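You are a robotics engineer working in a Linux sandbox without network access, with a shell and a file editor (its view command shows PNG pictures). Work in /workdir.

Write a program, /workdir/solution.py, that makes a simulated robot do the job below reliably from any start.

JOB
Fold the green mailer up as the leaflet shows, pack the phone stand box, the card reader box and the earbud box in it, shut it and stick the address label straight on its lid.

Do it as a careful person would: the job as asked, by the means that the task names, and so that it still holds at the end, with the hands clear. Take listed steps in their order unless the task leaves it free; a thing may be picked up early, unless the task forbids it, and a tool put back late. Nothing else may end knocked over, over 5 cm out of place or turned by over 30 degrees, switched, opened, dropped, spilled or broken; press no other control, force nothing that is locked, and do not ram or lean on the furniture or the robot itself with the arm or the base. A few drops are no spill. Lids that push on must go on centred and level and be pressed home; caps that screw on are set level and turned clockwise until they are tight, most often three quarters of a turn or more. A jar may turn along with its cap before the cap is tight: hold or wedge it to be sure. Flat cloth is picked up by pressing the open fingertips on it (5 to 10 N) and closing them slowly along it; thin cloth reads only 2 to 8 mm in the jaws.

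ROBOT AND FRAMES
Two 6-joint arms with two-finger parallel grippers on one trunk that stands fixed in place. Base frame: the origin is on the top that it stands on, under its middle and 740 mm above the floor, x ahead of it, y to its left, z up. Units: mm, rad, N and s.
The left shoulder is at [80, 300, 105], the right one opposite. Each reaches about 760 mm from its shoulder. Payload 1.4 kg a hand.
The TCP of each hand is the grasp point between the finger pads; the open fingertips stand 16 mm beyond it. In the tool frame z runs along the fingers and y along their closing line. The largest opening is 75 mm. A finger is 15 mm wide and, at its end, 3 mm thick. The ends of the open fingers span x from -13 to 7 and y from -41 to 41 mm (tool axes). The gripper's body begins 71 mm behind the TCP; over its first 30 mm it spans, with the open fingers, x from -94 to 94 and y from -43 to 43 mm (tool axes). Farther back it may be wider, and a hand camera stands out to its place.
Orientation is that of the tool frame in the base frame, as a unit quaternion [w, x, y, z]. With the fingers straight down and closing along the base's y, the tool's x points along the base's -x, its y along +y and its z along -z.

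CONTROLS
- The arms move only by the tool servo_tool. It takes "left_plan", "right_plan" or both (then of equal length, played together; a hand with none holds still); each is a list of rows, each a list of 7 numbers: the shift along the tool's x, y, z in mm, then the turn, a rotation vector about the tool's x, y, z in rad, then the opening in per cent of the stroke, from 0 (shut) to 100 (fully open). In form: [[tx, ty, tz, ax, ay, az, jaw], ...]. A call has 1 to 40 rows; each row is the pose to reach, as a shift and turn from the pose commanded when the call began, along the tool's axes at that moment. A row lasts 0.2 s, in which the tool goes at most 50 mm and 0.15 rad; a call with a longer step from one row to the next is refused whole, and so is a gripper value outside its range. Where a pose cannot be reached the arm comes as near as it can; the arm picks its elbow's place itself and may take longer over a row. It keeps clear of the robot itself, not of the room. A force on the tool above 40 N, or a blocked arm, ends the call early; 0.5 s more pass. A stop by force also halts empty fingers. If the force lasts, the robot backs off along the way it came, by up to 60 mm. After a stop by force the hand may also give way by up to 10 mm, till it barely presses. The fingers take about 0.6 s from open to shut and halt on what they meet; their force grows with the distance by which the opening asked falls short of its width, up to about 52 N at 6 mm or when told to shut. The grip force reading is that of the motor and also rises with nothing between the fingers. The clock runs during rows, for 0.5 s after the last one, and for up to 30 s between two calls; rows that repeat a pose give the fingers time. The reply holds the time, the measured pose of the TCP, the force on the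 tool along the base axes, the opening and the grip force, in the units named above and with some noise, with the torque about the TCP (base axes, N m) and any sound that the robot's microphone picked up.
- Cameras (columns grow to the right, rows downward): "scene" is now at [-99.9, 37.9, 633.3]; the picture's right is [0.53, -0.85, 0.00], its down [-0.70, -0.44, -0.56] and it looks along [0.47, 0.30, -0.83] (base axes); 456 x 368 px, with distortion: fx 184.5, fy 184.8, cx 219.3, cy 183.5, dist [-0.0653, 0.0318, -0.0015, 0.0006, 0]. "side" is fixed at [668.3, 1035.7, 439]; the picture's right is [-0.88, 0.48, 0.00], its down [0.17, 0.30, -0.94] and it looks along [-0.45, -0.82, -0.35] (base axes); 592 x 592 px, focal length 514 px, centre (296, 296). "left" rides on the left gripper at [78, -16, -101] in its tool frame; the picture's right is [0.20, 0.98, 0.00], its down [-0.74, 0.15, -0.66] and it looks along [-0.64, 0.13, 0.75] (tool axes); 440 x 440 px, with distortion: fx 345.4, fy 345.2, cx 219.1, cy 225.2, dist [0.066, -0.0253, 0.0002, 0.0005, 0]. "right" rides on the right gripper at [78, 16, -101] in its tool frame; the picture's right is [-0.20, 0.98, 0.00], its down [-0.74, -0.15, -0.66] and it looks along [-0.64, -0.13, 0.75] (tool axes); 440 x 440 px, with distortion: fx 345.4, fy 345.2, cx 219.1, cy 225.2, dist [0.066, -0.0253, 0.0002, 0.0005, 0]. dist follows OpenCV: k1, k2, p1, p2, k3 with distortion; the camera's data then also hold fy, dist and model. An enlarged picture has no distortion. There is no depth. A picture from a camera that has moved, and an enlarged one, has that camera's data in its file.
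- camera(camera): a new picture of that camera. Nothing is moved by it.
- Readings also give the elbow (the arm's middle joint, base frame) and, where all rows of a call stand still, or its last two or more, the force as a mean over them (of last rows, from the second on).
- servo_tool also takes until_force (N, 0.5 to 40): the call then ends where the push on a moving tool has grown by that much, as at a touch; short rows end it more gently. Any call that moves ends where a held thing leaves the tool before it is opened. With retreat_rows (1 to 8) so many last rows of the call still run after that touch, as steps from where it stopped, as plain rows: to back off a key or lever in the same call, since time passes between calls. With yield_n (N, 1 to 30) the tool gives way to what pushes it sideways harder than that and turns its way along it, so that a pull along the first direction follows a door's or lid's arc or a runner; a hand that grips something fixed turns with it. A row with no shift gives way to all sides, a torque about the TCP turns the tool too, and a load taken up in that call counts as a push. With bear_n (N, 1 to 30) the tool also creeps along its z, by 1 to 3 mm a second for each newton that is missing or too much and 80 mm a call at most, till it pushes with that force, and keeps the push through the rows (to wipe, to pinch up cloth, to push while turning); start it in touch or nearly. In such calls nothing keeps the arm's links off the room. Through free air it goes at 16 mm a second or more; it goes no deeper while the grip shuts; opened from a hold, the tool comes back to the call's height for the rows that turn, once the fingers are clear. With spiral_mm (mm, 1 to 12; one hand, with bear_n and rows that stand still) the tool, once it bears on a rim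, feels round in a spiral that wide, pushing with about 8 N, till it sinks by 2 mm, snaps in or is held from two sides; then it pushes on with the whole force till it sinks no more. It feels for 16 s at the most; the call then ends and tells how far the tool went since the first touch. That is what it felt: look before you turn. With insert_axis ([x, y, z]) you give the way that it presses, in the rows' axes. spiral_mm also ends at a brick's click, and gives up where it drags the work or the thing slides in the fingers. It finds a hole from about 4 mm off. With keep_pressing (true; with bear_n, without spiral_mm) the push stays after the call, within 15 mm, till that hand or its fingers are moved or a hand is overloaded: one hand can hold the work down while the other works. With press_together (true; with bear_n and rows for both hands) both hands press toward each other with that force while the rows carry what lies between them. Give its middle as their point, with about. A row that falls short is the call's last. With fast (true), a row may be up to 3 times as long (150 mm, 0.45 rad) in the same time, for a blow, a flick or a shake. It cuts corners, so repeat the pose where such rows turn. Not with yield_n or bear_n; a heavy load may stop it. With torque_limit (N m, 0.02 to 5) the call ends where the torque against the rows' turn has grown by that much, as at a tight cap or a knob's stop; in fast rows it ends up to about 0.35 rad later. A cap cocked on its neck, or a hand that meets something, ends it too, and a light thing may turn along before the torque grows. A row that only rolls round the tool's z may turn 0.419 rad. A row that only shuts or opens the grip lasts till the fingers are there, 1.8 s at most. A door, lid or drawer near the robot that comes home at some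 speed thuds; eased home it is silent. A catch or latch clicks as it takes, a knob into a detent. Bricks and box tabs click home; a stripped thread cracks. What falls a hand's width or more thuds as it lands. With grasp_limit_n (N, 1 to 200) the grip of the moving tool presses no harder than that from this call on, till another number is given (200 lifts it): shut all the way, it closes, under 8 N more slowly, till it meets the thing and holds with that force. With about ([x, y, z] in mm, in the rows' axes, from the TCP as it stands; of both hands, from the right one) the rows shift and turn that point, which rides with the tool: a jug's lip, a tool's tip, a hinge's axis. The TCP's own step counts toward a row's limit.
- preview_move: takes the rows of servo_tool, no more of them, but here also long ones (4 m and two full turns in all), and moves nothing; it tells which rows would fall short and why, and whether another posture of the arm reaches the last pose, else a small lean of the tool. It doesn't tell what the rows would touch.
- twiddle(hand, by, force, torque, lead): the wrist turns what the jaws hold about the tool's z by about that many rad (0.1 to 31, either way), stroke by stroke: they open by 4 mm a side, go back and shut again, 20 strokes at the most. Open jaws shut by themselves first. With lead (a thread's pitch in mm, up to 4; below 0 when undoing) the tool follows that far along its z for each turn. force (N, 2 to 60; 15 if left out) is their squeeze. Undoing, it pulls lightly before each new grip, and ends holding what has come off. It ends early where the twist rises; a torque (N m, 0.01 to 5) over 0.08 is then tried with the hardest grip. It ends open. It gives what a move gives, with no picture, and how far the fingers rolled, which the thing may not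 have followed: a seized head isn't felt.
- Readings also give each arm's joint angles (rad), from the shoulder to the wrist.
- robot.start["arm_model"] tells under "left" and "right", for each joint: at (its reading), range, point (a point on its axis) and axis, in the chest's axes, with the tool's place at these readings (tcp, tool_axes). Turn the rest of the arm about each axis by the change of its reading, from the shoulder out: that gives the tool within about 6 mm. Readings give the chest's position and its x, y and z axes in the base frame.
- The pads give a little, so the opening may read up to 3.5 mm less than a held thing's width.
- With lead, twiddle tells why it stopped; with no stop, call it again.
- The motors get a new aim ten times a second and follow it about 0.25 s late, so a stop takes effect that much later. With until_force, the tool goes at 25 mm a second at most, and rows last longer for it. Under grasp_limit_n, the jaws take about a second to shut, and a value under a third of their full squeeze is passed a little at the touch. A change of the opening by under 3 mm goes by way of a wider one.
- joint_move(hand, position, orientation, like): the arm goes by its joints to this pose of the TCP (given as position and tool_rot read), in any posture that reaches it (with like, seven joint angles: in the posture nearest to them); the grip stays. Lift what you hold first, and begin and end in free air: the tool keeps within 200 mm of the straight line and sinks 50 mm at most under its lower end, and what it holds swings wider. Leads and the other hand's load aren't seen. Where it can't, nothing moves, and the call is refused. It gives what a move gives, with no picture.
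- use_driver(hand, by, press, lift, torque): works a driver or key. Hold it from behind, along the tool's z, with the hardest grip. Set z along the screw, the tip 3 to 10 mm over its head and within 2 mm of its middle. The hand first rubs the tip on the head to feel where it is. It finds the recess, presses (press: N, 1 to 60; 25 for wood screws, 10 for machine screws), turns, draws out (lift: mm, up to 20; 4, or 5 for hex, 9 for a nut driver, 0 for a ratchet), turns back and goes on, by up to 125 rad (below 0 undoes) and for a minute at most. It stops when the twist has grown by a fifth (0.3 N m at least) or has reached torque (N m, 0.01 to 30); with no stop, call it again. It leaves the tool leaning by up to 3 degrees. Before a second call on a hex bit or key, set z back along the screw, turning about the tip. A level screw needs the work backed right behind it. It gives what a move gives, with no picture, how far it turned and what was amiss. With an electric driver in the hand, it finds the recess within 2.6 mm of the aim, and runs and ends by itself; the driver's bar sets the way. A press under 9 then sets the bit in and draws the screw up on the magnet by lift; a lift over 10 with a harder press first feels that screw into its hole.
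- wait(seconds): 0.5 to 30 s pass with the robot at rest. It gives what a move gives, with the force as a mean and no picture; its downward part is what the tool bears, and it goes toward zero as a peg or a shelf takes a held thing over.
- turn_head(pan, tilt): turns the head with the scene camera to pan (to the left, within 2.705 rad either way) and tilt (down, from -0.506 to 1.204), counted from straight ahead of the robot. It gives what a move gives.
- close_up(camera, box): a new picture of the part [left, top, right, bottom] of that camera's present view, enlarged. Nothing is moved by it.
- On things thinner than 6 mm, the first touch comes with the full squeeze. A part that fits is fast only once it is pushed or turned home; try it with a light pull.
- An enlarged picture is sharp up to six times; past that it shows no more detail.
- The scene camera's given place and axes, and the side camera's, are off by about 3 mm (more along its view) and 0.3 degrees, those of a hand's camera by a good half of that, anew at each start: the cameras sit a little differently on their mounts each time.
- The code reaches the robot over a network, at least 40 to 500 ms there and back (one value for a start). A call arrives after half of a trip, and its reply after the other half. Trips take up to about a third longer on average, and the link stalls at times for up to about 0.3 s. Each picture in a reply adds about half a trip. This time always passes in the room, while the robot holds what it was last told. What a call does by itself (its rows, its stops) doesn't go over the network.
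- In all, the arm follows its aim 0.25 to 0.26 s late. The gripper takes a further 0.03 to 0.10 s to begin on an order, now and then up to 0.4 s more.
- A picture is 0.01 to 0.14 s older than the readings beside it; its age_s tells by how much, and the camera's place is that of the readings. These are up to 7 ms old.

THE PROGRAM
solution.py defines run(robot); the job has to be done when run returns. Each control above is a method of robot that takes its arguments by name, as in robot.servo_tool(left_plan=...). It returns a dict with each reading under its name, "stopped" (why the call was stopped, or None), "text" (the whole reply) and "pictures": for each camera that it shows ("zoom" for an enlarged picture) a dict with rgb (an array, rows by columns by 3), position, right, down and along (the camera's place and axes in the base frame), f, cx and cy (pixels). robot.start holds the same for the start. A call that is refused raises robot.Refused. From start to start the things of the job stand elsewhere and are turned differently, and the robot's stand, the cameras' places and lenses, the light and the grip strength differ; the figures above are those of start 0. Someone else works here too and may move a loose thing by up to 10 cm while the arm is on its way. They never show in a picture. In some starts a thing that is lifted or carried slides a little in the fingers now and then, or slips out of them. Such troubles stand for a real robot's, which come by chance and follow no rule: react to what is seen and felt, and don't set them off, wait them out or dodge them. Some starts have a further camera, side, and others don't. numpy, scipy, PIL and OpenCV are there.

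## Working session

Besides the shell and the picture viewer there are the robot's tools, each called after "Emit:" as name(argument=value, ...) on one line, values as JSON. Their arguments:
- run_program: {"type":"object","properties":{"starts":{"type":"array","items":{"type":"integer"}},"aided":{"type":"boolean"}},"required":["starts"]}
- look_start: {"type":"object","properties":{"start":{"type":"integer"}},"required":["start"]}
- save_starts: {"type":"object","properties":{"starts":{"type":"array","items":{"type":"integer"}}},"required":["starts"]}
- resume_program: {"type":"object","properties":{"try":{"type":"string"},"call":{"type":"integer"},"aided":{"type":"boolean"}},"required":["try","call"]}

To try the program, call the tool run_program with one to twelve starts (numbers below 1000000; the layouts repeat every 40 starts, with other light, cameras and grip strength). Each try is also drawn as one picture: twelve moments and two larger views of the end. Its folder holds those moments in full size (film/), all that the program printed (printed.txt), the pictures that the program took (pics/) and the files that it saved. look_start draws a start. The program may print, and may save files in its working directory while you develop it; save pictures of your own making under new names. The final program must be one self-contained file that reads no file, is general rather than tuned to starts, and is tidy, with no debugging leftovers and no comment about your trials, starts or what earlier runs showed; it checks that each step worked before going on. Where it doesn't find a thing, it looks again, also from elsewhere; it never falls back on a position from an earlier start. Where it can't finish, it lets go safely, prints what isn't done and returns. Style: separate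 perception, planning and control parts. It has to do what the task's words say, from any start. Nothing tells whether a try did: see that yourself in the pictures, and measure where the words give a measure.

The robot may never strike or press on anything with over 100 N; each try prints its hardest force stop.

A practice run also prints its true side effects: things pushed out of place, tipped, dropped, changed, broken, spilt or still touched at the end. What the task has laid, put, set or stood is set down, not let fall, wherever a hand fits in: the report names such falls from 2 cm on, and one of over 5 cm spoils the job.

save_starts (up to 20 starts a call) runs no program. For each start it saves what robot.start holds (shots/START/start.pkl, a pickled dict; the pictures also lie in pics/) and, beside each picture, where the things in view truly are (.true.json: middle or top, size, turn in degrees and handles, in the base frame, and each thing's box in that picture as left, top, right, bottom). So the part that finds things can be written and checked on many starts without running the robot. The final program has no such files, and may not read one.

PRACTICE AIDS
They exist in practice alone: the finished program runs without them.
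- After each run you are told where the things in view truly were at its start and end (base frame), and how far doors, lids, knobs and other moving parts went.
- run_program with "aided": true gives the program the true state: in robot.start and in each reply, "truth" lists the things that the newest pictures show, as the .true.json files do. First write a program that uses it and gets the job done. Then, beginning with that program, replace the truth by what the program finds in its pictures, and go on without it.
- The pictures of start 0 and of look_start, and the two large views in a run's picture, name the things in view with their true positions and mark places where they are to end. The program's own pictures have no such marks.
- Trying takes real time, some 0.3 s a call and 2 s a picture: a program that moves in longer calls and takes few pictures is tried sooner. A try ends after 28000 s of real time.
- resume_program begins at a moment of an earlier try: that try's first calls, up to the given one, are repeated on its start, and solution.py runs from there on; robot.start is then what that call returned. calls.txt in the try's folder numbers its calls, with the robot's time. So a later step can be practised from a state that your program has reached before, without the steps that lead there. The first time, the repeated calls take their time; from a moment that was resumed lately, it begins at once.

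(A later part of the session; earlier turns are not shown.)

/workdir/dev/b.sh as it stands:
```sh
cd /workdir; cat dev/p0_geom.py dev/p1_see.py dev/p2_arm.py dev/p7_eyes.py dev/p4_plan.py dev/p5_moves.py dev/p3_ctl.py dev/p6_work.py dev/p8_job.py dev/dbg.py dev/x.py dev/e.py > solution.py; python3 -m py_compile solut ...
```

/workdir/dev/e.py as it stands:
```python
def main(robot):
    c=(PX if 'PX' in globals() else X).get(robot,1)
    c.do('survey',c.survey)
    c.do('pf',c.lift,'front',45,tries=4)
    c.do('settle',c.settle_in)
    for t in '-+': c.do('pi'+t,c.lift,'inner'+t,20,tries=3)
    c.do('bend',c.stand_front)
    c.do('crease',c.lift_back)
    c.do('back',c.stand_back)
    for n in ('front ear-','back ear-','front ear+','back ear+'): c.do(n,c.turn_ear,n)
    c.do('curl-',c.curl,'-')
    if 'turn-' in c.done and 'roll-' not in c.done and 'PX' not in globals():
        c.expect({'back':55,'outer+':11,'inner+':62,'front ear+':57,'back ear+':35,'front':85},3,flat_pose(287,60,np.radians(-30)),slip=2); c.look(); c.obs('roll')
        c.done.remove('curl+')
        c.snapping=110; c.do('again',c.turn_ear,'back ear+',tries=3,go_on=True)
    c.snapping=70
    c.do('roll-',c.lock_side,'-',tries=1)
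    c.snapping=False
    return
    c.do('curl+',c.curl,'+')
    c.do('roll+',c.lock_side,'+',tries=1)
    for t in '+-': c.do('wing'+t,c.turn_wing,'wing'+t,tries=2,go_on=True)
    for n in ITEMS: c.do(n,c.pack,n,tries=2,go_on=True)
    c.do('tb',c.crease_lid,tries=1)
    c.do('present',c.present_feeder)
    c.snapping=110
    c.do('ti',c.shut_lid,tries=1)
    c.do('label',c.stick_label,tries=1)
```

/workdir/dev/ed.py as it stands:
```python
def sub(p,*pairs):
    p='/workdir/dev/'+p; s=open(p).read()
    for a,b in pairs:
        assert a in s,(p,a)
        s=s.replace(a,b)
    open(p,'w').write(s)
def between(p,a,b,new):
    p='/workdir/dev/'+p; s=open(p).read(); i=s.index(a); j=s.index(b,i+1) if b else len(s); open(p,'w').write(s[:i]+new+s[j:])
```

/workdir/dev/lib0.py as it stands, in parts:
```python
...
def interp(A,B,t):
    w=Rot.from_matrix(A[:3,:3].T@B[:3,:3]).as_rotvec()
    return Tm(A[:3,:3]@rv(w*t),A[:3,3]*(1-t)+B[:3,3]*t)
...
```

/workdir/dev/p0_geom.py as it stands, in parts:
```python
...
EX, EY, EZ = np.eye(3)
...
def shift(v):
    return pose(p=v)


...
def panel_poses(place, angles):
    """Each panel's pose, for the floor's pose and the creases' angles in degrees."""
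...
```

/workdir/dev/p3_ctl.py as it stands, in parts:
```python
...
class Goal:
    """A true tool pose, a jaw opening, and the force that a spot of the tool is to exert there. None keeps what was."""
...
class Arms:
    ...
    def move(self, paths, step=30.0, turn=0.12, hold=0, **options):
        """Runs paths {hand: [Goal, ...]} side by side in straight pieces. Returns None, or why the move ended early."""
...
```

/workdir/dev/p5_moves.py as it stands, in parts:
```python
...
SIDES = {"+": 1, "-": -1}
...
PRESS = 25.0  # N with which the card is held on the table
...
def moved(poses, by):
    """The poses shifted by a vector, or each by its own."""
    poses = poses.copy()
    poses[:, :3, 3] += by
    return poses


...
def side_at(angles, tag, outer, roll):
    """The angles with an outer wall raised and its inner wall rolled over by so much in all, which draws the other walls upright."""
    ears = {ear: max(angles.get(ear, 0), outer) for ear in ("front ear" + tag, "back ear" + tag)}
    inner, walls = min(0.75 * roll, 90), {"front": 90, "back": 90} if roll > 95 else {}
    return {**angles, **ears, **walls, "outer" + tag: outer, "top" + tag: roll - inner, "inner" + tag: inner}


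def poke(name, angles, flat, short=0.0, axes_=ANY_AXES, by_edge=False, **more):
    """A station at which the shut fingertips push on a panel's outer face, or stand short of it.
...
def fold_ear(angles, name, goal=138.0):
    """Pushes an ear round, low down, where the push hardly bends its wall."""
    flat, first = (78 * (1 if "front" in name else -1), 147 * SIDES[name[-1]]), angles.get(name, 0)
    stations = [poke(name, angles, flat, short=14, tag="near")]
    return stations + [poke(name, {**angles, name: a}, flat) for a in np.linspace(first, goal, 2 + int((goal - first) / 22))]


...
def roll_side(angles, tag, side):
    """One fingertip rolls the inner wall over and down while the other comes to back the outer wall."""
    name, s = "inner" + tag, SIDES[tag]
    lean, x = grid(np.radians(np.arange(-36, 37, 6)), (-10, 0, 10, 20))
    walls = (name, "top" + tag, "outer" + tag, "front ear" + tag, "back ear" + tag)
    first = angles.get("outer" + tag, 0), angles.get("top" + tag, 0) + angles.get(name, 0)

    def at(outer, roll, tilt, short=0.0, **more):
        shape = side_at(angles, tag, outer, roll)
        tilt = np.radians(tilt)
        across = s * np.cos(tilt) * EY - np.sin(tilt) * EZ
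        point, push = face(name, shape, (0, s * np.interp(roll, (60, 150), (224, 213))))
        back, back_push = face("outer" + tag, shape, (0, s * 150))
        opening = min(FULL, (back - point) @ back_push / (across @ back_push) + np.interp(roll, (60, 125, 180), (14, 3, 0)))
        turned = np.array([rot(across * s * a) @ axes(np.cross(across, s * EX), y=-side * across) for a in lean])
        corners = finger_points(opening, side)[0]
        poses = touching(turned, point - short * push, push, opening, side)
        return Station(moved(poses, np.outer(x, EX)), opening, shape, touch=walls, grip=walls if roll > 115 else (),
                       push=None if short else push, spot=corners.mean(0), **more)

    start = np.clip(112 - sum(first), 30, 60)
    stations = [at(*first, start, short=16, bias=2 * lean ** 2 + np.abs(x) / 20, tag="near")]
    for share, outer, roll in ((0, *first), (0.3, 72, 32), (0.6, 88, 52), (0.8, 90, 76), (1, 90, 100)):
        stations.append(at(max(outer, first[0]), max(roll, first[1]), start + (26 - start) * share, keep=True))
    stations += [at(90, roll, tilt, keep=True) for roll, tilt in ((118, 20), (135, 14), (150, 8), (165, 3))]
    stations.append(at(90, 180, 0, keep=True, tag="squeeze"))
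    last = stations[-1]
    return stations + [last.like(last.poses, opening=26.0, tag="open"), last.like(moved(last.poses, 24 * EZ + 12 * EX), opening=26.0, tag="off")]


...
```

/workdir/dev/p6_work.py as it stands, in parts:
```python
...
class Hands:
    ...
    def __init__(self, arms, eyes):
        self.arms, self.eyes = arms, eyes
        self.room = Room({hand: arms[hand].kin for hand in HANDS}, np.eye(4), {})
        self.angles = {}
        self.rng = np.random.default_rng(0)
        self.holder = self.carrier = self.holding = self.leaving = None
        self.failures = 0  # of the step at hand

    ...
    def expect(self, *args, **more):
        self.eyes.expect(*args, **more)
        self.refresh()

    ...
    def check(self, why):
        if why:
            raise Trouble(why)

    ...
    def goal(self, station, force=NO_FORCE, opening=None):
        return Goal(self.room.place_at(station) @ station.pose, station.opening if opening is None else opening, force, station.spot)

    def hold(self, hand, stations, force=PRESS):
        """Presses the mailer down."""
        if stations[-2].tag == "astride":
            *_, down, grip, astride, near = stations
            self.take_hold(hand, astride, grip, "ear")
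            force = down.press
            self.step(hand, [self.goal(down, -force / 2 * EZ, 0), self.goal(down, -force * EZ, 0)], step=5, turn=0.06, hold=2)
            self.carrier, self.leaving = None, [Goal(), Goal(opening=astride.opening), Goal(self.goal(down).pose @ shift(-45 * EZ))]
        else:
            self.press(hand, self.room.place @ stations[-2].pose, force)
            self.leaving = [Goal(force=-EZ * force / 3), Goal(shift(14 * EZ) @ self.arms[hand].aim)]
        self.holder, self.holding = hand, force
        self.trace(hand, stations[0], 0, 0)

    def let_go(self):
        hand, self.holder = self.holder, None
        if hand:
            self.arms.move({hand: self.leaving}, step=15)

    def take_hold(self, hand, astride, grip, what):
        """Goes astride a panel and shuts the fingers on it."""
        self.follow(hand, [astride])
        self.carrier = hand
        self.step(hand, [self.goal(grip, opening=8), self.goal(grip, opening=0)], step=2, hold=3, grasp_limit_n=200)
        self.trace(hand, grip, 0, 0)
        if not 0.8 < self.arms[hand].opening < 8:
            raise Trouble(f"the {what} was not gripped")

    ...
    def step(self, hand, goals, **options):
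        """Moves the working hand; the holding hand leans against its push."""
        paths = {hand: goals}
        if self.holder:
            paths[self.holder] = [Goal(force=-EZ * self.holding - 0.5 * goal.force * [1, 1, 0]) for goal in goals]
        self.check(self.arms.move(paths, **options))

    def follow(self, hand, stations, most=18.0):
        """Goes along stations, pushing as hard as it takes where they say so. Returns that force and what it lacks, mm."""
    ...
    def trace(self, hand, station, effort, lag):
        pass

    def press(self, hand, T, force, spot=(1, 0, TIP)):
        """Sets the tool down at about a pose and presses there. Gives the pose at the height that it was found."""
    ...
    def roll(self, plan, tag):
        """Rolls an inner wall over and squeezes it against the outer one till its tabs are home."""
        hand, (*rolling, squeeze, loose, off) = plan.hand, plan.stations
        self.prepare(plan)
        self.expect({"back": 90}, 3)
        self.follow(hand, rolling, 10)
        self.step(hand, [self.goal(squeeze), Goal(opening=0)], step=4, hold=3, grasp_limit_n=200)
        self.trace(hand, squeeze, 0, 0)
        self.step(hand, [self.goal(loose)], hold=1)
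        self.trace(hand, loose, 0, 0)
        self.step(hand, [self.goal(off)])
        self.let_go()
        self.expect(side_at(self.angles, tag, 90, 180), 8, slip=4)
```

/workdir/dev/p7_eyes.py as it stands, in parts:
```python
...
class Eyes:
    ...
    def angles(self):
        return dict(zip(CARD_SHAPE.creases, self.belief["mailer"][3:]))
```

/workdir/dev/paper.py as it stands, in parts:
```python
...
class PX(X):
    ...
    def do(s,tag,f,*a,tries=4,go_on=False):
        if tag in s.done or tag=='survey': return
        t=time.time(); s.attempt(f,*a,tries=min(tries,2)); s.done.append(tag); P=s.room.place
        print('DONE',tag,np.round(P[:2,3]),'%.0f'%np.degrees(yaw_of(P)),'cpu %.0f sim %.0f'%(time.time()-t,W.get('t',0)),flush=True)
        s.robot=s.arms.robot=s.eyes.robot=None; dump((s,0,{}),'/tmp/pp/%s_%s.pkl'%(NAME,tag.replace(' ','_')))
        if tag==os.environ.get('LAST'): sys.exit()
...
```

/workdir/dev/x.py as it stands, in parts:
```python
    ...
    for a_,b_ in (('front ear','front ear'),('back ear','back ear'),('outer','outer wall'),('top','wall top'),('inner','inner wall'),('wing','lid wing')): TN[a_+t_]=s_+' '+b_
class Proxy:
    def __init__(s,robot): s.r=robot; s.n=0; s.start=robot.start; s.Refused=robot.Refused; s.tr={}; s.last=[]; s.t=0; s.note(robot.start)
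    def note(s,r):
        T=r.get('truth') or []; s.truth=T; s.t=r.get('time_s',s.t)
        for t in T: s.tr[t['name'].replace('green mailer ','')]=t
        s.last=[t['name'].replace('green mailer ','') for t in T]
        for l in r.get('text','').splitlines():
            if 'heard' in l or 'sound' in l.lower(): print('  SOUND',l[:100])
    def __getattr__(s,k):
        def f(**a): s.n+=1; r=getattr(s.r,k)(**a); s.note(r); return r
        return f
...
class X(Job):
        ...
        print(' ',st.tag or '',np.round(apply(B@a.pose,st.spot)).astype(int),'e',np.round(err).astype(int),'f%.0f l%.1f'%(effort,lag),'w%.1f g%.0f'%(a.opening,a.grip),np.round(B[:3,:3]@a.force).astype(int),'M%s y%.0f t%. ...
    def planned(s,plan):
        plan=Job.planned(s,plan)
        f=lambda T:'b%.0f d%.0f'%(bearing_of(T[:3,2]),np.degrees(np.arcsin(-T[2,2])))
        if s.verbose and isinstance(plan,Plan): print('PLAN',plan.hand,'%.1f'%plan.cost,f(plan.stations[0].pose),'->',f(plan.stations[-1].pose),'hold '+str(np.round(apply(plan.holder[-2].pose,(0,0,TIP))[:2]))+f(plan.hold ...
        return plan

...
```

```bash
cd /workdir; cat runs/063_start25/log.txt | cut -c1-150 | head -90; ls runs/063_start25/*.png | wc -l
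```

```text
t0 986.4
resumed /workdir/runs/058_start25/ck_turn-_990.1.pkl
   see69 scene True 243/314 err [-1  1] -0.0 t0 0.9s
  TRUE front=85 back=55 fe+=57 be+=35 outer+=12 top+=2 inner+=62 fe-=87 outer-=53 top-=2
PLAN left 1.6 b-144 d77 -> b-98 d64 hold [-1.  0.]b135 d51
   see70 right False 0/29 err [ 6 -2] -4.0 t0 0.2s backe+=36~2(27)
   see71 scene True 194/284 err [1 0] -0.4 t0 2.7s backe+=36~2(27)
  feel -0.1
  down [-2 -1  5] e [-1 -1 -3] f0 l0.0 w0.1 g44 [ 0  0 12] M[-2  2] y0 t0 be+=30
   [-49 151  28] e [5 8 1] f0 l1.4 w0.0 g44 [4 3 2] M[-2  2] y0 t0 back=42 be+=33
   [-37 138  34] e [ 5  6 -1] f1 l2.5 w0.0 g44 [-3  3  0] M[-2  2] y0 t0 back=47 be+=51
   [-29 120  39] e [ 6  2 -1] f2 l0.8 w0.0 g44 [-3 -1 -2] M[-2  2] y0 t0 back=49 be+=72
   [-27 102  41] e [ 5  1 -1] f2 l1.6 w0.0 g44 [ 2  2 -3] M[-2  2] y0 t0 back=47 be+=91
   [-34  82  40] e [ 1  0 -1] f3 l0.1 w0.0 g44 [6 2 0] M[-2  2] y0 t0 back=47 be+=116
   [-45  66  34] e [-2 -2  0] f3 l-2.5 w0.0 g44 [5 2 0] M[-2  2] y0 t0 back=48 be+=138
   [-43  67  35] e [ 0 -1  0] f1 l-1.0 w0.0 g44 [-4  0 -1] M[-2  1] y0 t0 back=49 be+=136
   [-42  67  35] e [ 0 -1  0] f1 l-1.0 w0.0 g44 [0 1 0] M[-2  1] y0 t0 back=50 be+=136
   see72 left True 73/86 err [1 2] 0.4 t0 0.2s
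   see73 scene True 241/282 err [0 1] 0.3 t0 0.2s
DONE again call 534 t=1050 [280.  66.] -25 front=86 back=53 fe+=56 be+=76 outer+=10 inner+=64 fe-=87 be-=87 outer-=51 top-=4 inner-=22
PLAN right 0.1 b90 d78 -> b90 d78 
   see74 right True 68/75 err [0 1] 0.4 t0 0.8s
  astride [62 -3 30] e [ 0 -3  2] f0 l0.0 w30.2 g0 [1 3 1] M[ 1 -1] y-0 t0 be+=80
  grip [63  0 30] e [1 0 2] f0 l0.0 w2.2 g58 [-1 -7  0] M[ 2 -1] y-0 t0 front=90 be+=80 outer+=5
  slide [  26 -122   29] e [ -36 -122    1] f0 l0.0 w2.2 g57 [ 0 -1  0] M[ 54 -67] y-24 t0 front=89 back=62 be+=80 outer+=5
   see75 right True 56/81 err [-4  1] 0.1 t0 1.1s back=53~3(62)
   see76 scene True 164/198 err [0 1] -0.1 t0 1.3s backe+=87~3(80)
PLAN right 0.0 b0 d90 -> b0 d90 
   see77 right True 50/73 err [0 1] -0.2 t0 0.8s backe+=87~3(80)
  astride [60 -1 29] e [-1 -1  1] f0 l0.0 w30.2 g0 [0 1 2] M[0 1] y0 t0 be+=80
  grip [58 -2 28] e [-3 -2  0] f0 l0.0 w1.6 g57 [-3 -1  0] M[-5  1] y-1 t0 front=89 be+=80 outer+=6
  slide [ 66 -10  26] e [  5 -10  -2] f0 l0.0 w1.6 g57 [5 2 1] M[ 5 12] y-20 t0 front=89 be+=80 outer+=6
   see78 right True 61/76 err [-2  0] 0.2 t0 0.2s backe+=87~4(80)
   see79 scene True 206/245 err [0 0] 0.4 t0 0.2s backe+=86~4(80)
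PLAN left 0.7 b136 d46 -> b180 d60 hold [-48. 102.]b-173 d68
   see80 right True 44/64 err [0 0] 0.4 t0 2.1s
   see81 scene True 268/310 err [0 0] 0.4 t0 0.2s
  astride [-51 103  52] e [-3  1  0] f0 l0.0 w30.2 g0 [-1  0  2] M[0 0] y-0 t0 be+=80
  grip [-51 102  50] e [-3  0 -1] f0 l0.0 w2.0 g57 [ 0 -1  0] M[-2  2] y-0 t0 be+=86
  down [-24 102  36] e [ 1  0 -2] f0 l0.0 w2.0 g57 [-1 -1  8] M[0 0] y-1 t0 back=92 be+=85 outer+=6 fe-=87 outer-=53 top-=2 inner-=22
   see82 left True 24/43 err [0 0] 1.4 t0 1.4s
   see83 scene True 147/278 err [0 0] 1.1 t0 2.5s
  near [  10 -178  102] e [0 0 0] f0 l0.0 w37.1 g0 [2 2 2] M[0 0] y-1 t0 be+=85 outer+=6 top-=2
   [  11 -162  102] e [ 1  0 -3] f0 l0.4 w37.1 g0 [ 0 -3 -3] M[0 0] y-1 t0 be+=85 outer+=6 top-=2
   [   5 -120  114] e [-5 -3 -5] f0 l2.0 w42.3 g0 [ 0 -4 -3] M[-3  6] y-2 t0 be+=86 outer+=7 outer-=73
   [ 10 -74 102] e [ 0 -5 -6] f2 l-1.5 w60.3 g0 [ 0 -7 -2] M[-3  6] y-2 t0 be+=86 fe-=89 outer-=89 top-=10 inner-=41 wing-=-5
   [  7 -57  89] e [-3 -1  1] f0 l0.8 w66.4 g0 [ 1 -5  1] M[-3  6] y-2 t0 be+=86 fe-=90 outer-=90 top-=13 inner-=64
   [  6 -53  74] e [-4  2  4] f0 l4.7 w61.0 g0 [ 0 -2  5] M[-3  6] y-2 t0 be+=86 fe-=90 outer-=90 top-=14 inner-=84
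   [  5 -56  60] e [-5  4  4] f2 l5.1 w49.7 g0 [ 0 -3  2] M[-3  6] y-2 t0 be+=86 fe-=90 be-=90 outer-=90 top-=14 inner-=100
   [  6 -65  46] e [-4  2  0] f4 l1.4 w37.1 g1 [-1 -1  2] M[-2  6] y-2 t0 be+=86 fe-=90 be-=90 outer-=90 top-=13 inner-=124
   [  7 -74  38] e [-3  1 -1] f4 l0.5 w30.2 g1 [-1 -2  0] M[-2  6] y-2 t0 be+=86 fe-=90 outer-=90 top-=12 inner-=137
   [  6 -80  35] e [-4  4  3] f4 l4.2 w23.2 g0 [-1  1  1] M[-2  6] y-2 t0 be+=86 fe-=90 outer-=90 top-=24 inner-=135
   [  8 -83  32] e [-2  0  0] f5 l0.6 w18.8 g8 [-2  5  3] M[-3  5] y-1 t0 be+=86 fe-=90 outer-=90 top-=31 inner-=132
  squeeze [  9 -93  30] e [-1  1  2] f0 l0.0 w8.5 g41 [-1  1  1] M[-2  5] y-1 t0 be+=87 fe-=90 outer-=90 top-=55 inner-=124
  open [  9 -94  29] e [-1 -1  1] f0 l0.0 w26.4 g0 [ 0 -2  0] M[-2  5] y-1 t0 be+=87 fe-=90 outer-=90 top-=50 inner-=120
   see84 left True 46/57 err [-1  4] 0.0 t0 2.2s inner-=90~8(109)
   see85 scene True 134/165 err [0 3] -0.4 t0 1.1s inner-=90~8(109)
FIX {'inner-': '90>109'}
  TRUE front=85 fe+=56 be+=80 outer+=11 top+=2 inner+=61 fe-=89 be-=89 outer-=87 top-=34 inner-=109
DONE roll- call 609 t=1164 [303. -23.] -161 front=84 back=89 lid=-7 fe+=57 be+=80 outer+=9 inner+=64 wing+=-2 fe-=90 be-=90 outer-=87 top-=90 inner-=1
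36
```

```bash
cd /workdir/dev; cat > e1.py <<'E'
from ed import *
sub('p5_moves.py',('inner, walls = min(0.75 * roll, 90), {','inner, walls = np.interp(roll, (0, 45, 125, 180), (0, 38, 50, 90)), {'),
('s * np.interp(roll, (60, 150), (224, 213))','s * np.interp(roll, (115, 160), (188, 213))'),
('''    """One fingertip rolls the inner wall over and down while the other comes to back the outer wall."""''','''    """One fingertip rolls the inner wall over and down while the other comes to back the outer wall.

    It starts close to the wall's top, so that both creases there are folded alike."""'''))
sub('p6_work.py',("self.follow(hand, rolling, 10)","self.follow(hand, rolling, 14)"),
("""        self.trace(hand, squeeze, 0, 0)
        self.step(hand, [self.goal(loose)], hold=1)
""","""        self.trace(hand, squeeze, 0, 0)
        self.trial(hand, squeeze, tag)
        self.step(hand, [self.goal(loose)], hold=1)
"""))
sub('x.py',("    def planned(s,plan):","""    def trial(s,h,st,tag):
        if 'TW' in globals() or 'PX' in globals(): return
        for lim,down in ((6,10),(12,22),(20,32)):
            if s.robot.clicks: return
            s.step(h,[s.goal(st,opening=16)],hold=1,grasp_limit_n=200)
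            s.step(h,[Goal(opening=0)],hold=5,grasp_limit_n=lim); s.trace(h,st,lim,0)
            print('   ',s.arms.move({h:[Goal(shift(-10*EZ)@s.goal(st).pose,0,-down*EZ)]},step=2,hold=3)); s.trace(h,st,lim,down)
    def planned(s,plan):"""),
("if 'heard' in l or 'sound' in l.lower(): print('  SOUND',l[:100])","if 'heard' in l or 'sound' in l.lower() or 'click' in l: print('  SOUND',l[:100]); s.clicks+='click' in l"),
("class Proxy:\n","class Proxy:\n    clicks=0\n"))
sub('e.py',("c.snapping=110; c.do('again'","c.do('again'"))
E
python3 e1.py; cd ..; sh dev/b.sh; cd dev; V=1 LAST=roll- python3 paper.py /workdir/runs/063_start25/ck_again*
```

```text
PLAN right 0.1 b90 d78 -> b90 d78 
    slid right [297. -15.] -139
PLAN right 0.0 b0 d90 -> b0 d90 
    slid right [300. -30.] -160
PLAN left 0.7 b128 d49 -> b180 d66 hold [-57. 109.]b-138 d74Traceback (most recent call last):
  File "/workdir/dev/paper.py", line 50, in <module>
    main(from_ck(f))
    ~~~~^^^^^^^^^^^^
  File "<string>", line 17, in main
  File "/workdir/dev/paper.py", line 40, in do
    t=time.time(); s.attempt(f,*a,tries=min(tries,2)); s.done.append(tag); P=s.room.place
                   ~~~~~~~~~^^^^^^^^^^^^^^^^^^^^^^^^^
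  File "p8_job", line 23, in attempt
    T=things(s); th={n:Box(flat_pose(*T[n]['centre'][:2],np.radians(T[n]['yaw'])),sp.size) for n,sp in ITEMS.items() if n in T}
                       ^^^^^^^^^^^
  File "p8_job", line 251, in lock_side
  File "/workdir/dev/paper.py", line 20, in g
    return f(s,plan,*a)
  File "p6_work", line 456, in roll
  File "x", line 114, in trial
AttributeError: 'NoneType' object has no attribute 'clicks'
```

```bash
cd /workdir/dev; sed -i "s/if 'TW' in globals() or 'PX' in globals(): return/if 'TW' in globals() or s.robot is None: return/" x.py; cd ..; sh dev/b.sh
```

```text
(no output)
```

Emit:
resume_program(try="058_start25", call=501, aided=true)

```text
start 25: the program ran to its end; ended at 1254 s after 166 calls; force stops 0; side effects: none; picture: runs/064_start25/film.png
truly, at the start (base frame, mm): green mailer middle [312.0, 292.0, 2.0], turned 55.0 degrees; phone stand box middle [265.0, -29.0, 9.0], turned -42.0 degrees; green mailer inside top [309.0, 295.0, 3.0], turned 55.0 degrees; card reader box middle [85.0, 73.0, 9.0], turned 162.0 degrees; earbud box middle [311.0, -148.0, 10.0], turned -135.0 degrees; address label middle [118.0, 618.0, 75.0], turned 120.0 degrees; green mailer front wall middle [389.0, 239.0, 2.0], turned to 0.0 degrees (shut 90.0, open 0.0); green mailer right front ear middle [461.0, 344.0, 2.0], turned to -0.0 degrees (shut 90.0, open 0.0); green mailer right outer wall middle [390.0, 404.0, 2.0], turned to 0.0 degrees (shut 90.0, open 0.0); green mailer right wall top middle [411.0, 433.0, 2.0], turned to 0.0 degrees (shut 90.0, open 0.0); green mailer right inner wall middle [431.0, 462.0, 2.0], turned to 0.0 degrees (shut 90.0, open 0.0); green mailer back wall middle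 [235.0, 346.0, 2.0], turned to -0.0 degrees (shut 90.0, open 0.0); green mailer right back ear middle [309.0, 450.0, 2.0], turned to 0.0 degrees (shut 90.0, open 0.0); green mailer left front ear middle [316.0, 135.0, 2.0], turned to -0.0 degrees (shut 90.0, open 0.0); green mailer left outer wall middle [235.0, 181.0, 2.0], turned to 0.0 degrees (shut 90.0, open 0.0); green mailer left wall top middle [214.0, 151.0, 2.0], turned to 0.0 degrees (shut 90.0, open 0.0)
truly, at the end (base frame, mm): green mailer middle [315.0, -80.0, 2.0], turned -64.0 degrees; phone stand box middle [273.0, 644.0, 9.0], turned 44.0 degrees; green mailer inside top [319.0, -78.0, 3.0], turned -64.0 degrees; card reader box middle [277.0, -325.0, 9.0], turned 179.0 degrees; earbud box middle [369.0, 717.0, 10.0], turned -45.0 degrees; address label middle [118.0, 618.0, 75.0], turned 120.0 degrees; green mailer left inner wall middle [254.0, 43.0, 95.0], turned to 34.2 degrees (shut 90.0, open 0.0); green mailer front wall middle [258.0, -108.0, 34.0], turned to 85.5 degrees (shut 90.0, open 0.0); green mailer right front ear middle [330.0, -201.0, 34.0], turned to 55.6 degrees (shut 90.0, open 0.0); green mailer left wall top middle [253.0, 45.0, 60.0], turned to 3.6 degrees (shut 90.0, open 0.0); green mailer right back ear middle [406.0, -151.0, 41.0], turned to 81.4 degrees (shut 90.0, open 0.0); green mailer right outer wall middle [376.0, -201.0, 8.0], turned to 10.9 degrees (shut 90.0, open 0.0); green mailer left outer wall middle [262.0, 28.0, 29.0], turned to 58.4 degrees (shut 90.0, open 0.0); green mailer right inner wall middle [397.0, -243.0, 46.0], turned to 61.1 degrees (shut 90.0, open 0.0); green mailer left front ear middle [238.0, -5.0, 35.0], turned to 87.6 degrees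 (shut 90.0, open 0.0); green mailer right wall top middle [391.0, -232.0, 15.0], turned to 2.1 degrees (shut 90.0, open 0.0)
truly, parts that move: green mailer front wall turns from 90 (shut) to 0 (open) degrees: 0 at the start, 0 to 90.3 on the way, 85.5 at the end; green mailer right front ear turns from 90 (shut) to 0 (open) degrees: -0 at the start, -0 to 56.9 on the way, 55.6 at the end; green mailer right outer wall turns from 90 (shut) to 0 (open) degrees: 0 at the start, 0 to 12.3 on the way, 10.9 at the end; green mailer right wall top turns from 90 (shut) to 0 (open) degrees: 0 at the start, 0 to 2.2 on the way, 2.1 at the end; green mailer right inner wall turns from 90 (shut) to 0 (open) degrees: 0 at the start, 0 to 62 on the way, 61.1 at the end; green mailer back wall turns from 90 (shut) to 0 (open) degrees: -0 at the start, -0 to 65.1 on the way, 65.1 at the end; green mailer right back ear turns from 90 (shut) to 0 (open) degrees: 0 at the start, 0 to 137.2 on the way, 81.4 at the end; green mailer left front ear turns from 90 (shut) to 0 (open) degrees: -0 at the start, -0 to 91.5 on the way, 87.6 at the end
Trouble('the outer- panel did not stay folded')
```

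```bash
cd /workdir; grep -A100 'hold \[-[45]' runs/064_start25/log.txt | cut -c1-150 | sed 's/be+=[0-9]* //;s/outer+=[0-9]* //'| head -60
```

```text
PLAN left 0.7 b128 d49 -> b180 d66 hold [-56. 105.]b-154 d76
   see86 right True 40/58 err [0 1] 0.0 t0 0.6s
   see87 scene True 274/319 err [0 1] 0.1 t0 0.3s
  astride [-56 105  54] e [0 0 1] f0 l0.0 w30.1 g0 [0 0 3] M[0 1] y-0 t0 
  grip [-58 104  53] e [-2 -1  1] f0 l0.0 w1.8 g57 [7 1 0] M[-2  0] y-1 t0 
  down [-28 107  38] e [-2  2  0] f0 l0.0 w1.8 g57 [-4 -1  9] M[-6 -1] y-2 t1 fe-=87 outer-=53 top-=2 inner-=22
   see88 left True 59/65 err [ 6 -1] 0.6 t1 1.8s outer+=9~1(1)
  near [  21 -168   68] e [1 2 1] f0 l0.0 w20.8 g0 [-3  0 -1] M[ 5 -3] y-1 t1 
   [  21 -156   68] e [ 1 -2 -2] f0 l2.1 w20.8 g0 [ 1 -3 -2] M[ 5 -3] y-1 t1 
   [  26 -140   70] e [  6 -14 -14] f1 l10.6 w25.2 g0 [ 0 -1  0] M[7 6] y1 t0 outer-=61 inner-=18
   [  27 -136   73] e [  7 -11 -11] f8 l7.8 w21.3 g0 [ 0 -6  0] M[7 6] y1 t1 outer-=60 inner-=18
   [  37 -125   63] e [ 17 -28 -22] f14 l1.7 w27.5 g0 [  3 -19   5] M[ 9 21] y4 t0 outer-=55 top-=4 inner-=27
   [  40 -123   53] e [ 20 -36 -26] f14 l-16.3 w30.7 g0 [  5 -13   4] M[10 26] y5 t0 fe-=87 outer-=52 top-=5 inner-=30
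   [  38 -121   56] e [ 18 -34 -23] f0 l-14.2 w30.7 g0 [  4 -10  -2] M[ 9 27] y5 t0 fe-=87 outer-=52 top-=5 inner-=30
   [  37 -117   51] e [ 17 -34 -21] f0 l-26.5 w28.9 g0 [  6 -17   1] M[10 32] y5 t0 fe-=87 outer-=52 top-=5 inner-=30
   [  37 -117   51] e [ 17 -34 -21] f0 l-26.5 w28.9 g0 [  6 -16   2] M[10 32] y5 t0 fe-=87 outer-=52 top-=5 inner-=30
   [  35 -122   49] e [ 15 -40 -17] f0 l-33.6 w25.6 g0 [  6 -20   8] M[ 9 37] y5 t0 fe-=87 outer-=50 top-=6 inner-=33
   [  35 -122   49] e [ 15 -40 -17] f0 l-33.6 w25.6 g0 [  5 -18   7] M[ 9 37] y5 t0 fe-=87 outer-=50 top-=6 inner-=33
   [  36 -124   37] e [ 16 -47 -16] f0 l-44.7 w28.6 g0 [  3 -17  -2] M[11 38] y5 t0 fe-=87 outer-=40 top-=13 inner-=50
   [  36 -124   37] e [ 16 -47 -16] f0 l-44.9 w28.6 g0 [  5 -17  -1] M[11 38] y5 t0 fe-=87 outer-=40 top-=13 inner-=50
   [  36 -124   32] e [ 16 -47  -9] f0 l-44.9 w26.8 g0 [  4 -13   8] M[11 39] y5 t0 fe-=87 outer-=39 top-=13 inner-=59
   [  36 -124   32] e [ 16 -47  -9] f0 l-44.9 w26.8 g0 [  4 -11   8] M[11 39] y5 t0 fe-=87 outer-=39 top-=13 inner-=59
   [  35 -129   28] e [ 15 -46  -3] f0 l-45.3 w19.7 g0 [  4 -13   7] M[11 37] y5 t0 fe-=87 outer-=38 top-=14 inner-=64
   [  34 -130   28] e [ 14 -46  -3] f0 l-45.6 w19.7 g0 [  5 -13   8] M[11 37] y5 t0 fe-=87 outer-=38 top-=14 inner-=64
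   [  34 -130   28] e [ 14 -46  -3] f0 l-45.6 w19.7 g0 [  4 -13   8] M[11 37] y5 t0 fe-=87 outer-=38 top-=14 inner-=64
   [  34 -130   28] e [ 14 -46  -3] f0 l-45.6 w19.7 g0 [  5 -13   7] M[11 37] y5 t0 fe-=87 outer-=38 top-=14 inner-=64
  squeeze [  19 -106   26] e [ -1 -12  -2] f0 l0.0 w0.0 g40 [ 0 -7  0] M[10 20] y4 t0 fe-=89 outer-=83 top-=6 inner-=41
  squeeze [  18 -100   27] e [-2 -7 -1] f6 l0.0 w0.0 g28 [ 1 -3 -1] M[10 20] y4 t0 fe-=90 outer-=90 top-=3 inner-=34
    None
  squeeze [  19 -101   16] e [ -1  -8 -12] f6 l10.0 w0.0 g28 [-1 -2  7] M[10 20] y4 t0 fe-=90 outer-=90 top-=6 inner-=42
  squeeze [  20 -100   28] e [ 0 -6  0] f12 l0.0 w0.0 g44 [-1  0 -1] M[12 19] y5 t0 fe-=90 outer-=90 top-=4 inner-=35
    None
  squeeze [  23 -104   11] e [  3 -10 -17] f12 l22.0 w0.0 g44 [ 0 -2 10] M[12 19] y5 t0 fe-=90 outer-=90 top-=8 inner-=48
  squeeze [  21 -103   27] e [  1 -10  -1] f20 l0.0 w0.2 g36 [0 2 0] M[12 19] y5 t0 fe-=89 outer-=86 top-=4 inner-=35
    None
  squeeze [  25 -105    9] e [  5 -11 -19] f20 l32.0 w0.2 g36 [ 0 -3 10] M[12 19] y5 t0 fe-=90 outer-=90 top-=9 inner-=50
  open [  26 -111   24] e [  6 -17  -4] f0 l0.0 w25.8 g0 [ 1 -3 -4] M[13 22] y6 t0 fe-=92 be-=93 outer-=90 top-=6 inner-=34
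   see89 left False 59/65 err [ 5 42] -6.4 t0 3.4s outer-=90~8(75) inner-=90~8(34)
   see90 scene False 59/65 err [ 3 44] -6.4 t0 4.6s outer-=90~8(73) inner-=90~8(34)
   see91 left False 59/65 err [ 0 54] -8.4 t0 3.0s back=90~8(65) outer-=90~8(58) inner-=90~8(34)
   see92 left False 59/65 err [ 0 54] -8.4 t0 3.5s back=90~8(65) inner-=90~8(34)
FIX {'outer-': '90>58', 'back': '90>65', 'inner-': '90>34'}
lock_side: the outer- panel did not stay folded
Traceback (most recent call last):
  File "solution.py", line 2807, in attempt
    return step(*args)
  File "solution.py", line 3036, in lock_side
    self.confirm(plan.hand, {"outer" + tag: 82, "inner" + tag: 160})
    ~~~~~~~~~~~~^^^^^^^^^^^^^^^^^^^^^^^^^^^^^^^^^^^^^^^^^^^^^^^^^^^^
  File "solution.py", line 2846, in confirm
    raise Trouble(f"the {name} panel did not stay folded")
<run_path>.Trouble: the outer- panel did not stay folded
```

```bash
cd /workdir/dev; cat > e1.py <<'E'
from ed import *
sub('p5_moves.py',('np.interp(roll, (0, 45, 125, 180), (0, 38, 50, 90))','np.interp(roll, (0, 76, 180), (0, 63, 90))'),
('s * np.interp(roll, (115, 160), (188, 213))','s * np.interp(roll, (52, 100, 135), (199, 209, 214))'),
("It starts close to the wall's top, so that both creases there are folded alike.","It rubs away from the wall's top, which draws both creases there round alike."))
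between('p6_work.py','    def hold(self, hand, stations, force=PRESS):','    def let_go','''    def hold(self, hand, stations, force=PRESS):
        """Presses the mailer down, or takes it by an ear."""
        if stations[-2].tag == "astride":
            self.take_hold(hand, stations[-2], stations[-3], "ear")
            self.carrier, force = None, 0.0
        else:
            self.press(hand, self.room.place @ stations[-2].pose, force)
        self.holder, self.holding = hand, force
        self.trace(hand, stations[0], 0, 0)

''')
between('p6_work.py','    def let_go','    def take_hold','''    def let_go(self):
        hand, self.holder = self.holder, None
        if hand and self.arms[hand].opening > 0.8:
            self.arms.move({hand: [Goal(), Goal(opening=30), Goal(self.arms[hand].aim @ shift(-45 * EZ))]}, step=15)
        elif hand:
            self.arms.move({hand: [Goal(force=-EZ * self.holding / 3), Goal(shift(14 * EZ) @ self.arms[hand].aim)]}, step=15)

''')
sub('p6_work.py',("self.holding = self.leaving = None","self.holding = None"),
('''        self.expect({"back": 90}, 3)
        self.follow(hand, rolling, 14)
''','''        self.follow(hand, rolling[:4], 6)
        if not self.holding:
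            down = plan.holder[0]
            self.holding = down.press
            self.check(self.arms.move({self.holder: [self.goal(down, -share * down.press * EZ, 0) for share in (0.5, 1)]}, step=5, turn=0.06, hold=2))
            self.trace(self.holder, down, 0, 0)
        self.follow(hand, rolling[4:], 10)
'''))
E
python3 e1.py; cd ..; sh dev/b.sh; cd dev; V=1 LAST=roll- python3 paper.py /workdir/runs/063_start25/ck_again*; sed -n '/def press/,/def transfer/p' p6_work.py
```

```text
PLAN right 0.1 b90 d78 -> b90 d78 
    slid right [297. -15.] -139
PLAN right 0.0 b0 d90 -> b0 d90 
    slid right [300. -30.] -160
PLAN left 0.7 b128 d49 -> b180 d66 hold [-57. 109.]b-138 d74
DONE roll- [300. -30.] -160 cpu 3 sim 87
    def press(self, hand, T, force, spot=(1, 0, TIP)):
        """Sets the tool down at about a pose and presses there. Gives the pose at the height that it was found."""
        self.step(hand, [Goal(shift(4 * EZ) @ T), Goal(shift(-5 * EZ) @ T)], step=4, hold=1)
        height = (apply(self.arms[hand].pose, spot) - apply(T, spot))[2]
        self.trace(hand, Station(T[None], 0, {}, spot=spot, tag="feel"), force, height)
        T = shift(height * EZ) @ T
        self.step(hand, [Goal(T, force=-force * t * EZ, spot=spot) for t in (0.6, 1)])
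        return T

    def transfer(self, plan, name):
```

```bash
cd /workdir/dev; cat > e1.py <<'E'
from ed import *
sub('e.py',("""    c.snapping=False
    return
    c.do('curl+',c.curl,'+')
    c.do('roll+',c.lock_side,'+',tries=1)
""","""    c.snapping=False
    if not c.robot.clicks: return
    c.robot.clicks=0
    if c.angles['front ear+']<70: c.do('again2',c.turn_ear,'front ear+',tries=2,go_on=True)
    c.do('curl+',c.curl,'+')
    c.snapping=70
    c.do('roll+',c.lock_side,'+',tries=1)
    c.snapping=False
    if not c.robot.clicks: return
"""))
E
python3 e1.py; cd ..; sh dev/b.sh
```

```text
(no output)
```

Emit:
resume_program(try="058_start25", call=501, aided=true)

```text
start 25: the program ran to its end; ended at 1087 s after 27 calls; force stops 0; side effects: none; picture: runs/065_start25/film.png
truly, at the start (base frame, mm): green mailer middle [312.0, 292.0, 2.0], turned 55.0 degrees; phone stand box middle [265.0, -29.0, 9.0], turned -42.0 degrees; green mailer inside top [309.0, 295.0, 3.0], turned 55.0 degrees; card reader box middle [85.0, 73.0, 9.0], turned 162.0 degrees; earbud box middle [311.0, -148.0, 10.0], turned -135.0 degrees; address label middle [118.0, 618.0, 75.0], turned 120.0 degrees; green mailer front wall middle [389.0, 239.0, 2.0], turned to 0.0 degrees (shut 90.0, open 0.0); green mailer right front ear middle [461.0, 344.0, 2.0], turned to -0.0 degrees (shut 90.0, open 0.0); green mailer right outer wall middle [390.0, 404.0, 2.0], turned to 0.0 degrees (shut 90.0, open 0.0); green mailer right wall top middle [411.0, 433.0, 2.0], turned to 0.0 degrees (shut 90.0, open 0.0); green mailer right inner wall middle [431.0, 462.0, 2.0], turned to 0.0 degrees (shut 90.0, open 0.0); green mailer back wall middle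 [235.0, 346.0, 2.0], turned to -0.0 degrees (shut 90.0, open 0.0); green mailer right back ear middle [309.0, 450.0, 2.0], turned to 0.0 degrees (shut 90.0, open 0.0); green mailer left front ear middle [316.0, 135.0, 2.0], turned to -0.0 degrees (shut 90.0, open 0.0); green mailer left outer wall middle [235.0, 181.0, 2.0], turned to 0.0 degrees (shut 90.0, open 0.0); green mailer left wall top middle [214.0, 151.0, 2.0], turned to 0.0 degrees (shut 90.0, open 0.0)
truly, at the end (base frame, mm): green mailer middle [280.0, 66.0, 2.0], turned 65.0 degrees; phone stand box middle [273.0, 644.0, 9.0], turned 44.0 degrees; green mailer inside top [276.0, 68.0, 3.0], turned 65.0 degrees; card reader box middle [277.0, -325.0, 9.0], turned 179.0 degrees; earbud box middle [369.0, 717.0, 10.0], turned -45.0 degrees; address label middle [118.0, 618.0, 75.0], turned 120.0 degrees; green mailer front wall middle [338.0, 40.0, 34.0], turned to 85.0 degrees (shut 90.0, open 0.0); green mailer left front ear middle [271.0, -41.0, 35.0], turned to 87.3 degrees (shut 90.0, open 0.0); green mailer right lid wing middle [194.0, 234.0, 93.0], turned to 0.5 degrees (shut 90.0, open 0.0); green mailer right back ear middle [268.0, 198.0, 40.0], turned to 57.1 degrees (shut 90.0, open 0.0); green mailer left outer wall middle [229.0, -45.0, 28.0], turned to 53.2 degrees (shut 90.0, open 0.0); green mailer left wall top middle [220.0, -65.0, 57.0], turned to 1.7 degrees (shut 90.0, open 0.0); green mailer left back ear middle [181.0, 1.0, 43.0], turned to 88.4 degrees (shut 90.0, open 0.0); green mailer left inner wall middle [216.0, -73.0, 90.0], turned to 21.7 degrees (shut 90.0, open 0.0); green mailer right inner wall middle [355.0, 231.0, 48.0], turned to 61.9 degrees (shut 90.0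, open 0.0); green mailer back wall middle [204.0, 101.0, 25.0], turned to 46.6 degrees (shut 90.0, open 0.0)
truly, parts that move: green mailer front wall turns from 90 (shut) to 0 (open) degrees: 0 at the start, 0 to 85.4 on the way, 85 at the end; green mailer right front ear turns from 90 (shut) to 0 (open) degrees: -0 at the start, -0 to 56.9 on the way, 56.9 at the end; green mailer right outer wall turns from 90 (shut) to 0 (open) degrees: 0 at the start, 0 to 12.1 on the way, 12.1 at the end; green mailer right wall top turns from 90 (shut) to 0 (open) degrees: 0 at the start, 0 to 2.2 on the way, 2.2 at the end; green mailer right inner wall turns from 90 (shut) to 0 (open) degrees: 0 at the start, 0 to 62 on the way, 61.9 at the end; green mailer back wall turns from 90 (shut) to 0 (open) degrees: -0 at the start, -0 to 55.7 on the way, 46.6 at the end; green mailer right back ear turns from 90 (shut) to 0 (open) degrees: 0 at the start, 0 to 131.9 on the way, 57.1 at the end; green mailer left front ear turns from 90 (shut) to 0 (open) degrees: -0 at the start, -0 to 87.4 on the way, 87.3 at the end
Trouble('no way to do it was found')
```

```bash
cd /workdir; grep -A50 'hold \[-[45]' runs/065_start25/log.txt | cut -c1-150 | sed 's/be+=[0-9]* //;s/outer+=[0-9]* //;s/fe-=[0-9]* //'| head -42
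```

```text
(no output)
```

```bash
cd /workdir; cut -c1-150 runs/065_start25/log.txt | head -32
```

```text
t0 986.4
resumed /workdir/runs/058_start25/ck_turn-_990.1.pkl
   see69 scene True 243/314 err [-1  1] -0.0 t0 1.2s
  TRUE front=85 back=55 fe+=57 be+=35 outer+=12 top+=2 inner+=62 fe-=87 outer-=53 top-=2
PLAN left 1.6 b-144 d77 -> b-98 d64 hold [-1.  0.]b135 d51
   see70 right True 28/36 err [-4  1] 0.0 t0 1.5s backe+=36~2(28)
   see71 scene True 204/285 err [0 1] -0.3 t0 0.9s backe+=36~2(28)
  feel -1.6
  down [ 0 -1  4] e [ 1 -1 -4] f0 l0.0 w0.1 g43 [ 0  0 14] M[0 1] y0 t0 be+=30
   [-49 150  28] e [5 7 0] f0 l0.9 w0.0 g44 [4 2 2] M[0 1] y0 t0 back=39 be+=32
   [-38 139  34] e [ 4  6 -1] f0 l3.5 w0.0 g44 [-3  2 -1] M[0 1] y0 t0 back=45 be+=48
   [-28 120  39] e [ 7  2 -1] f2 l0.6 w0.0 g44 [-3  0  0] M[0 1] y0 t0 back=48 be+=69
   [-26 102  42] e [6 1 0] f2 l2.0 w0.0 g44 [ 5  3 -1] M[0 1] y0 t0 back=44 be+=88
   [-29  82  39] e [ 6 -1 -1] f3 l1.1 w0.0 g43 [7 2 1] M[0 1] y0 t0 back=43 be+=110
   [-39  63  34] e [ 3 -5 -1] f4 l-1.6 w0.0 g44 [6 2 0] M[0 1] y0 t0 back=36 be+=132
   [-39  64  35] e [ 4 -4  0] f3 l-0.8 w0.0 g44 [-3  0 -2] M[0 1] y0 t0 back=36 be+=129
   [-39  64  35] e [ 4 -4  0] f3 l-0.8 w0.0 g44 [ 0  1 -1] M[0 1] y0 t0 back=36 be+=128
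   see72 left True 44/84 err [2 1] 0.4 t0 2.3s back=55~3(46) backe+=80~10(37)
   see73 scene True 232/291 err [0 1] 0.3 t0 1.2s backe+=80~10(37)
   see74 left True 104/137 err [0 2] 0.3 t0 1.5s
DONE again call 527 t=1056 [280.  68.] -25 front=86 back=46 fe+=56 be+=56 outer+=11 inner+=63 fe-=87 be-=86 outer-=52 top-=4 inner-=22
lock_side: no way to do it was found
Traceback (most recent call last):
  File "solution.py", line 2985, in arranged
    return self.planned(self.arrange(places, planner, *args))
           ~~~~~~~~~~~~^^^^^^^^^^^^^^^^^^^^^^^^^^^^^^^^^^^^^^
  File "solution.py", line 3230, in planned
    plan=Job.planned(s,plan)
  File "solution.py", line 2969, in planned
    raise Trouble("no way to do it was found")
<run_path>.Trouble: no way to do it was found
```

```bash
cd /workdir/dev; cat > e1.py <<'E'
from ed import *
sub('e.py',("c.do('again',c.turn_ear,'back ear+',tries=3,go_on=True)","""for k in range(3):
            if c.angles['back ear+']<68: c.do('again%d'%k,c.turn_ear,'back ear+',tries=2,go_on=True)"""),("'again2'","'againf'"))
sub('p5_moves.py',('''    stations = [poke(name, angles, flat, short=14, tag="near")]
    return stations + [poke(name, {**angles, name: a}, flat) for a in np.linspace(first, goal, 2 + int((goal - first) / 22))]''',
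'''    stations = [poke(name, angles, flat, short=16, tag="near")]
    for a in np.linspace(first, goal, 2 + int((goal - first) / 22)):
        stations.append(poke(name, {**angles, name: a}, flat))
        pull = panel_poses(np.eye(4), stations[-1].angles)[name][:3, :3] @ [np.sign(flat[0]) * -0.6, SIDES[name[-1]], 0]
        stations[-1].poses = moved(stations[-1].poses, np.interp(a, (70, 130), (0, 5)) * pull)
    return stations'''),
('''"""Pushes an ear round, low down, where the push hardly bends its wall."""''','''"""Pushes an ear round, low down, where the push hardly bends its wall; past square it also draws the ear from the wall."""'''))
E
python3 e1.py; cd ..; sh dev/b.sh; cd dev; V=1 LAST=curl- python3 paper.py /workdir/runs/058_start25/ck_back_5*
```

```text
PLAN right 1.8 b126 d38 -> b108 d38 hold [-0. 29.]b-98 d64
DONE front ear- [362.  26.] -26 cpu 1 sim 60
PLAN right 2.2 b65 d64 -> b63 d25 hold [-0. -1.]b-98 d64
DONE back ear- [362.  26.] -26 cpu 1 sim 101
PLAN right 0.1 b90 d78 -> b90 d78 
    slid right [335.   0.] -0
PLAN left 1.9 b-131 d64 -> b-65 d64 hold [ -0. -29.]b90 d51
DONE front ear+ [335.   0.] -0 cpu 2 sim 167
PLAN left 1.9 b-72 d38 -> b-90 d51 hold [ -0. -29.]b90 d51
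DONE back ear+ [335.   0.] -0 cpu 1 sim 211
PLAN right 0.7 b131 d64 -> b90 d38 hold [-0. 19.]b-98 d64
DONE curl- [335.   0.] -0 cpu 1 sim 249
```

Emit:
resume_program(try="058_start25", call=501, aided=true)

```text
start 25: the program ran to its end; ended at 1283 s after 163 calls; force stops 0; side effects: none; picture: runs/066_start25/film.png
truly, at the start (base frame, mm): green mailer middle [312.0, 292.0, 2.0], turned 55.0 degrees; phone stand box middle [265.0, -29.0, 9.0], turned -42.0 degrees; green mailer inside top [309.0, 295.0, 3.0], turned 55.0 degrees; card reader box middle [85.0, 73.0, 9.0], turned 162.0 degrees; earbud box middle [311.0, -148.0, 10.0], turned -135.0 degrees; address label middle [118.0, 618.0, 75.0], turned 120.0 degrees; green mailer front wall middle [389.0, 239.0, 2.0], turned to 0.0 degrees (shut 90.0, open 0.0); green mailer right front ear middle [461.0, 344.0, 2.0], turned to -0.0 degrees (shut 90.0, open 0.0); green mailer right outer wall middle [390.0, 404.0, 2.0], turned to 0.0 degrees (shut 90.0, open 0.0); green mailer right wall top middle [411.0, 433.0, 2.0], turned to 0.0 degrees (shut 90.0, open 0.0); green mailer right inner wall middle [431.0, 462.0, 2.0], turned to 0.0 degrees (shut 90.0, open 0.0); green mailer back wall middle [235.0, 346.0, 2.0], turned to -0.0 degrees (shut 90.0, open 0.0); green mailer right back ear middle [309.0, 450.0, 2.0], turned to 0.0 degrees (shut 90.0, open 0.0); green mailer left front ear middle [316.0, 135.0, 2.0], turned to -0.0 degrees (shut 90.0, open 0.0); green mailer left outer wall middle [235.0, 181.0, 2.0], turned to 0.0 degrees (shut 90.0, open 0.0); green mailer left wall top middle [214.0, 151.0, 2.0], turned to 0.0 degrees (shut 90.0, open 0.0)
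truly, at the end (base frame, mm): green mailer middle [294.0, -34.0, 2.0], turned -68.0 degrees; phone stand box middle [273.0, 644.0, 9.0], turned 44.0 degrees; green mailer inside top [298.0, -32.0, 3.0], turned -68.0 degrees; card reader box middle [277.0, -325.0, 9.0], turned 179.0 degrees; earbud box middle [369.0, 717.0, 10.0], turned -45.0 degrees; address label middle [118.0, 618.0, 75.0], turned 120.0 degrees; green mailer left wall top middle [243.0, 93.0, 61.0], turned to 32.6 degrees (shut 90.0, open 0.0); green mailer left inner wall middle [255.0, 63.0, 70.0], turned to 77.6 degrees (shut 90.0, open 0.0); green mailer right front ear middle [299.0, -156.0, 35.0], turned to 56.3 degrees (shut 90.0, open 0.0); green mailer left front ear middle [222.0, 46.0, 35.0], turned to 87.8 degrees (shut 90.0, open 0.0); green mailer left outer wall middle [249.0, 77.0, 30.0], turned to 59.3 degrees (shut 90.0, open 0.0); green mailer right inner wall middle [362.0, -203.0, 47.0], turned to 61.5 degrees (shut 90.0, open 0.0); green mailer left back ear middle [296.0, 77.0, 39.0], turned to 86.4 degrees (shut 90.0, open 0.0); green mailer right outer wall middle [345.0, -159.0, 8.0], turned to 11.5 degrees (shut 90.0, open 0.0); green mailer right wall top middle [358.0, -192.0, 15.0], turned to 2.1 degrees (shut 90.0, open 0.0); green mailer right back ear middle [373.0, -114.0, 39.0], turned to 81.7 degrees (shut 90.0, open 0.0)
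truly, parts that move: green mailer front wall turns from 90 (shut) to 0 (open) degrees: 0 at the start, 0 to 89.7 on the way, 85.3 at the end; green mailer right front ear turns from 90 (shut) to 0 (open) degrees: -0 at the start, -0 to 56.9 on the way, 56.3 at the end; green mailer right outer wall turns from 90 (shut) to 0 (open) degrees: 0 at the start, 0 to 12.6 on the way, 11.5 at the end; green mailer right wall top turns from 90 (shut) to 0 (open) degrees: 0 at the start, 0 to 2.2 on the way, 2.1 at the end; green mailer right inner wall turns from 90 (shut) to 0 (open) degrees: 0 at the start, 0 to 62 on the way, 61.5 at the end; green mailer back wall turns from 90 (shut) to 0 (open) degrees: -0 at the start, -0 to 64.5 on the way, 64.5 at the end; green mailer right back ear turns from 90 (shut) to 0 (open) degrees: 0 at the start, 0 to 140.7 on the way, 81.7 at the end; green mailer left front ear turns from 90 (shut) to 0 (open) degrees: -0 at the start, -0 to 90.2 on the way, 87.8 at the end
Trouble('the outer- panel did not stay folded')
```

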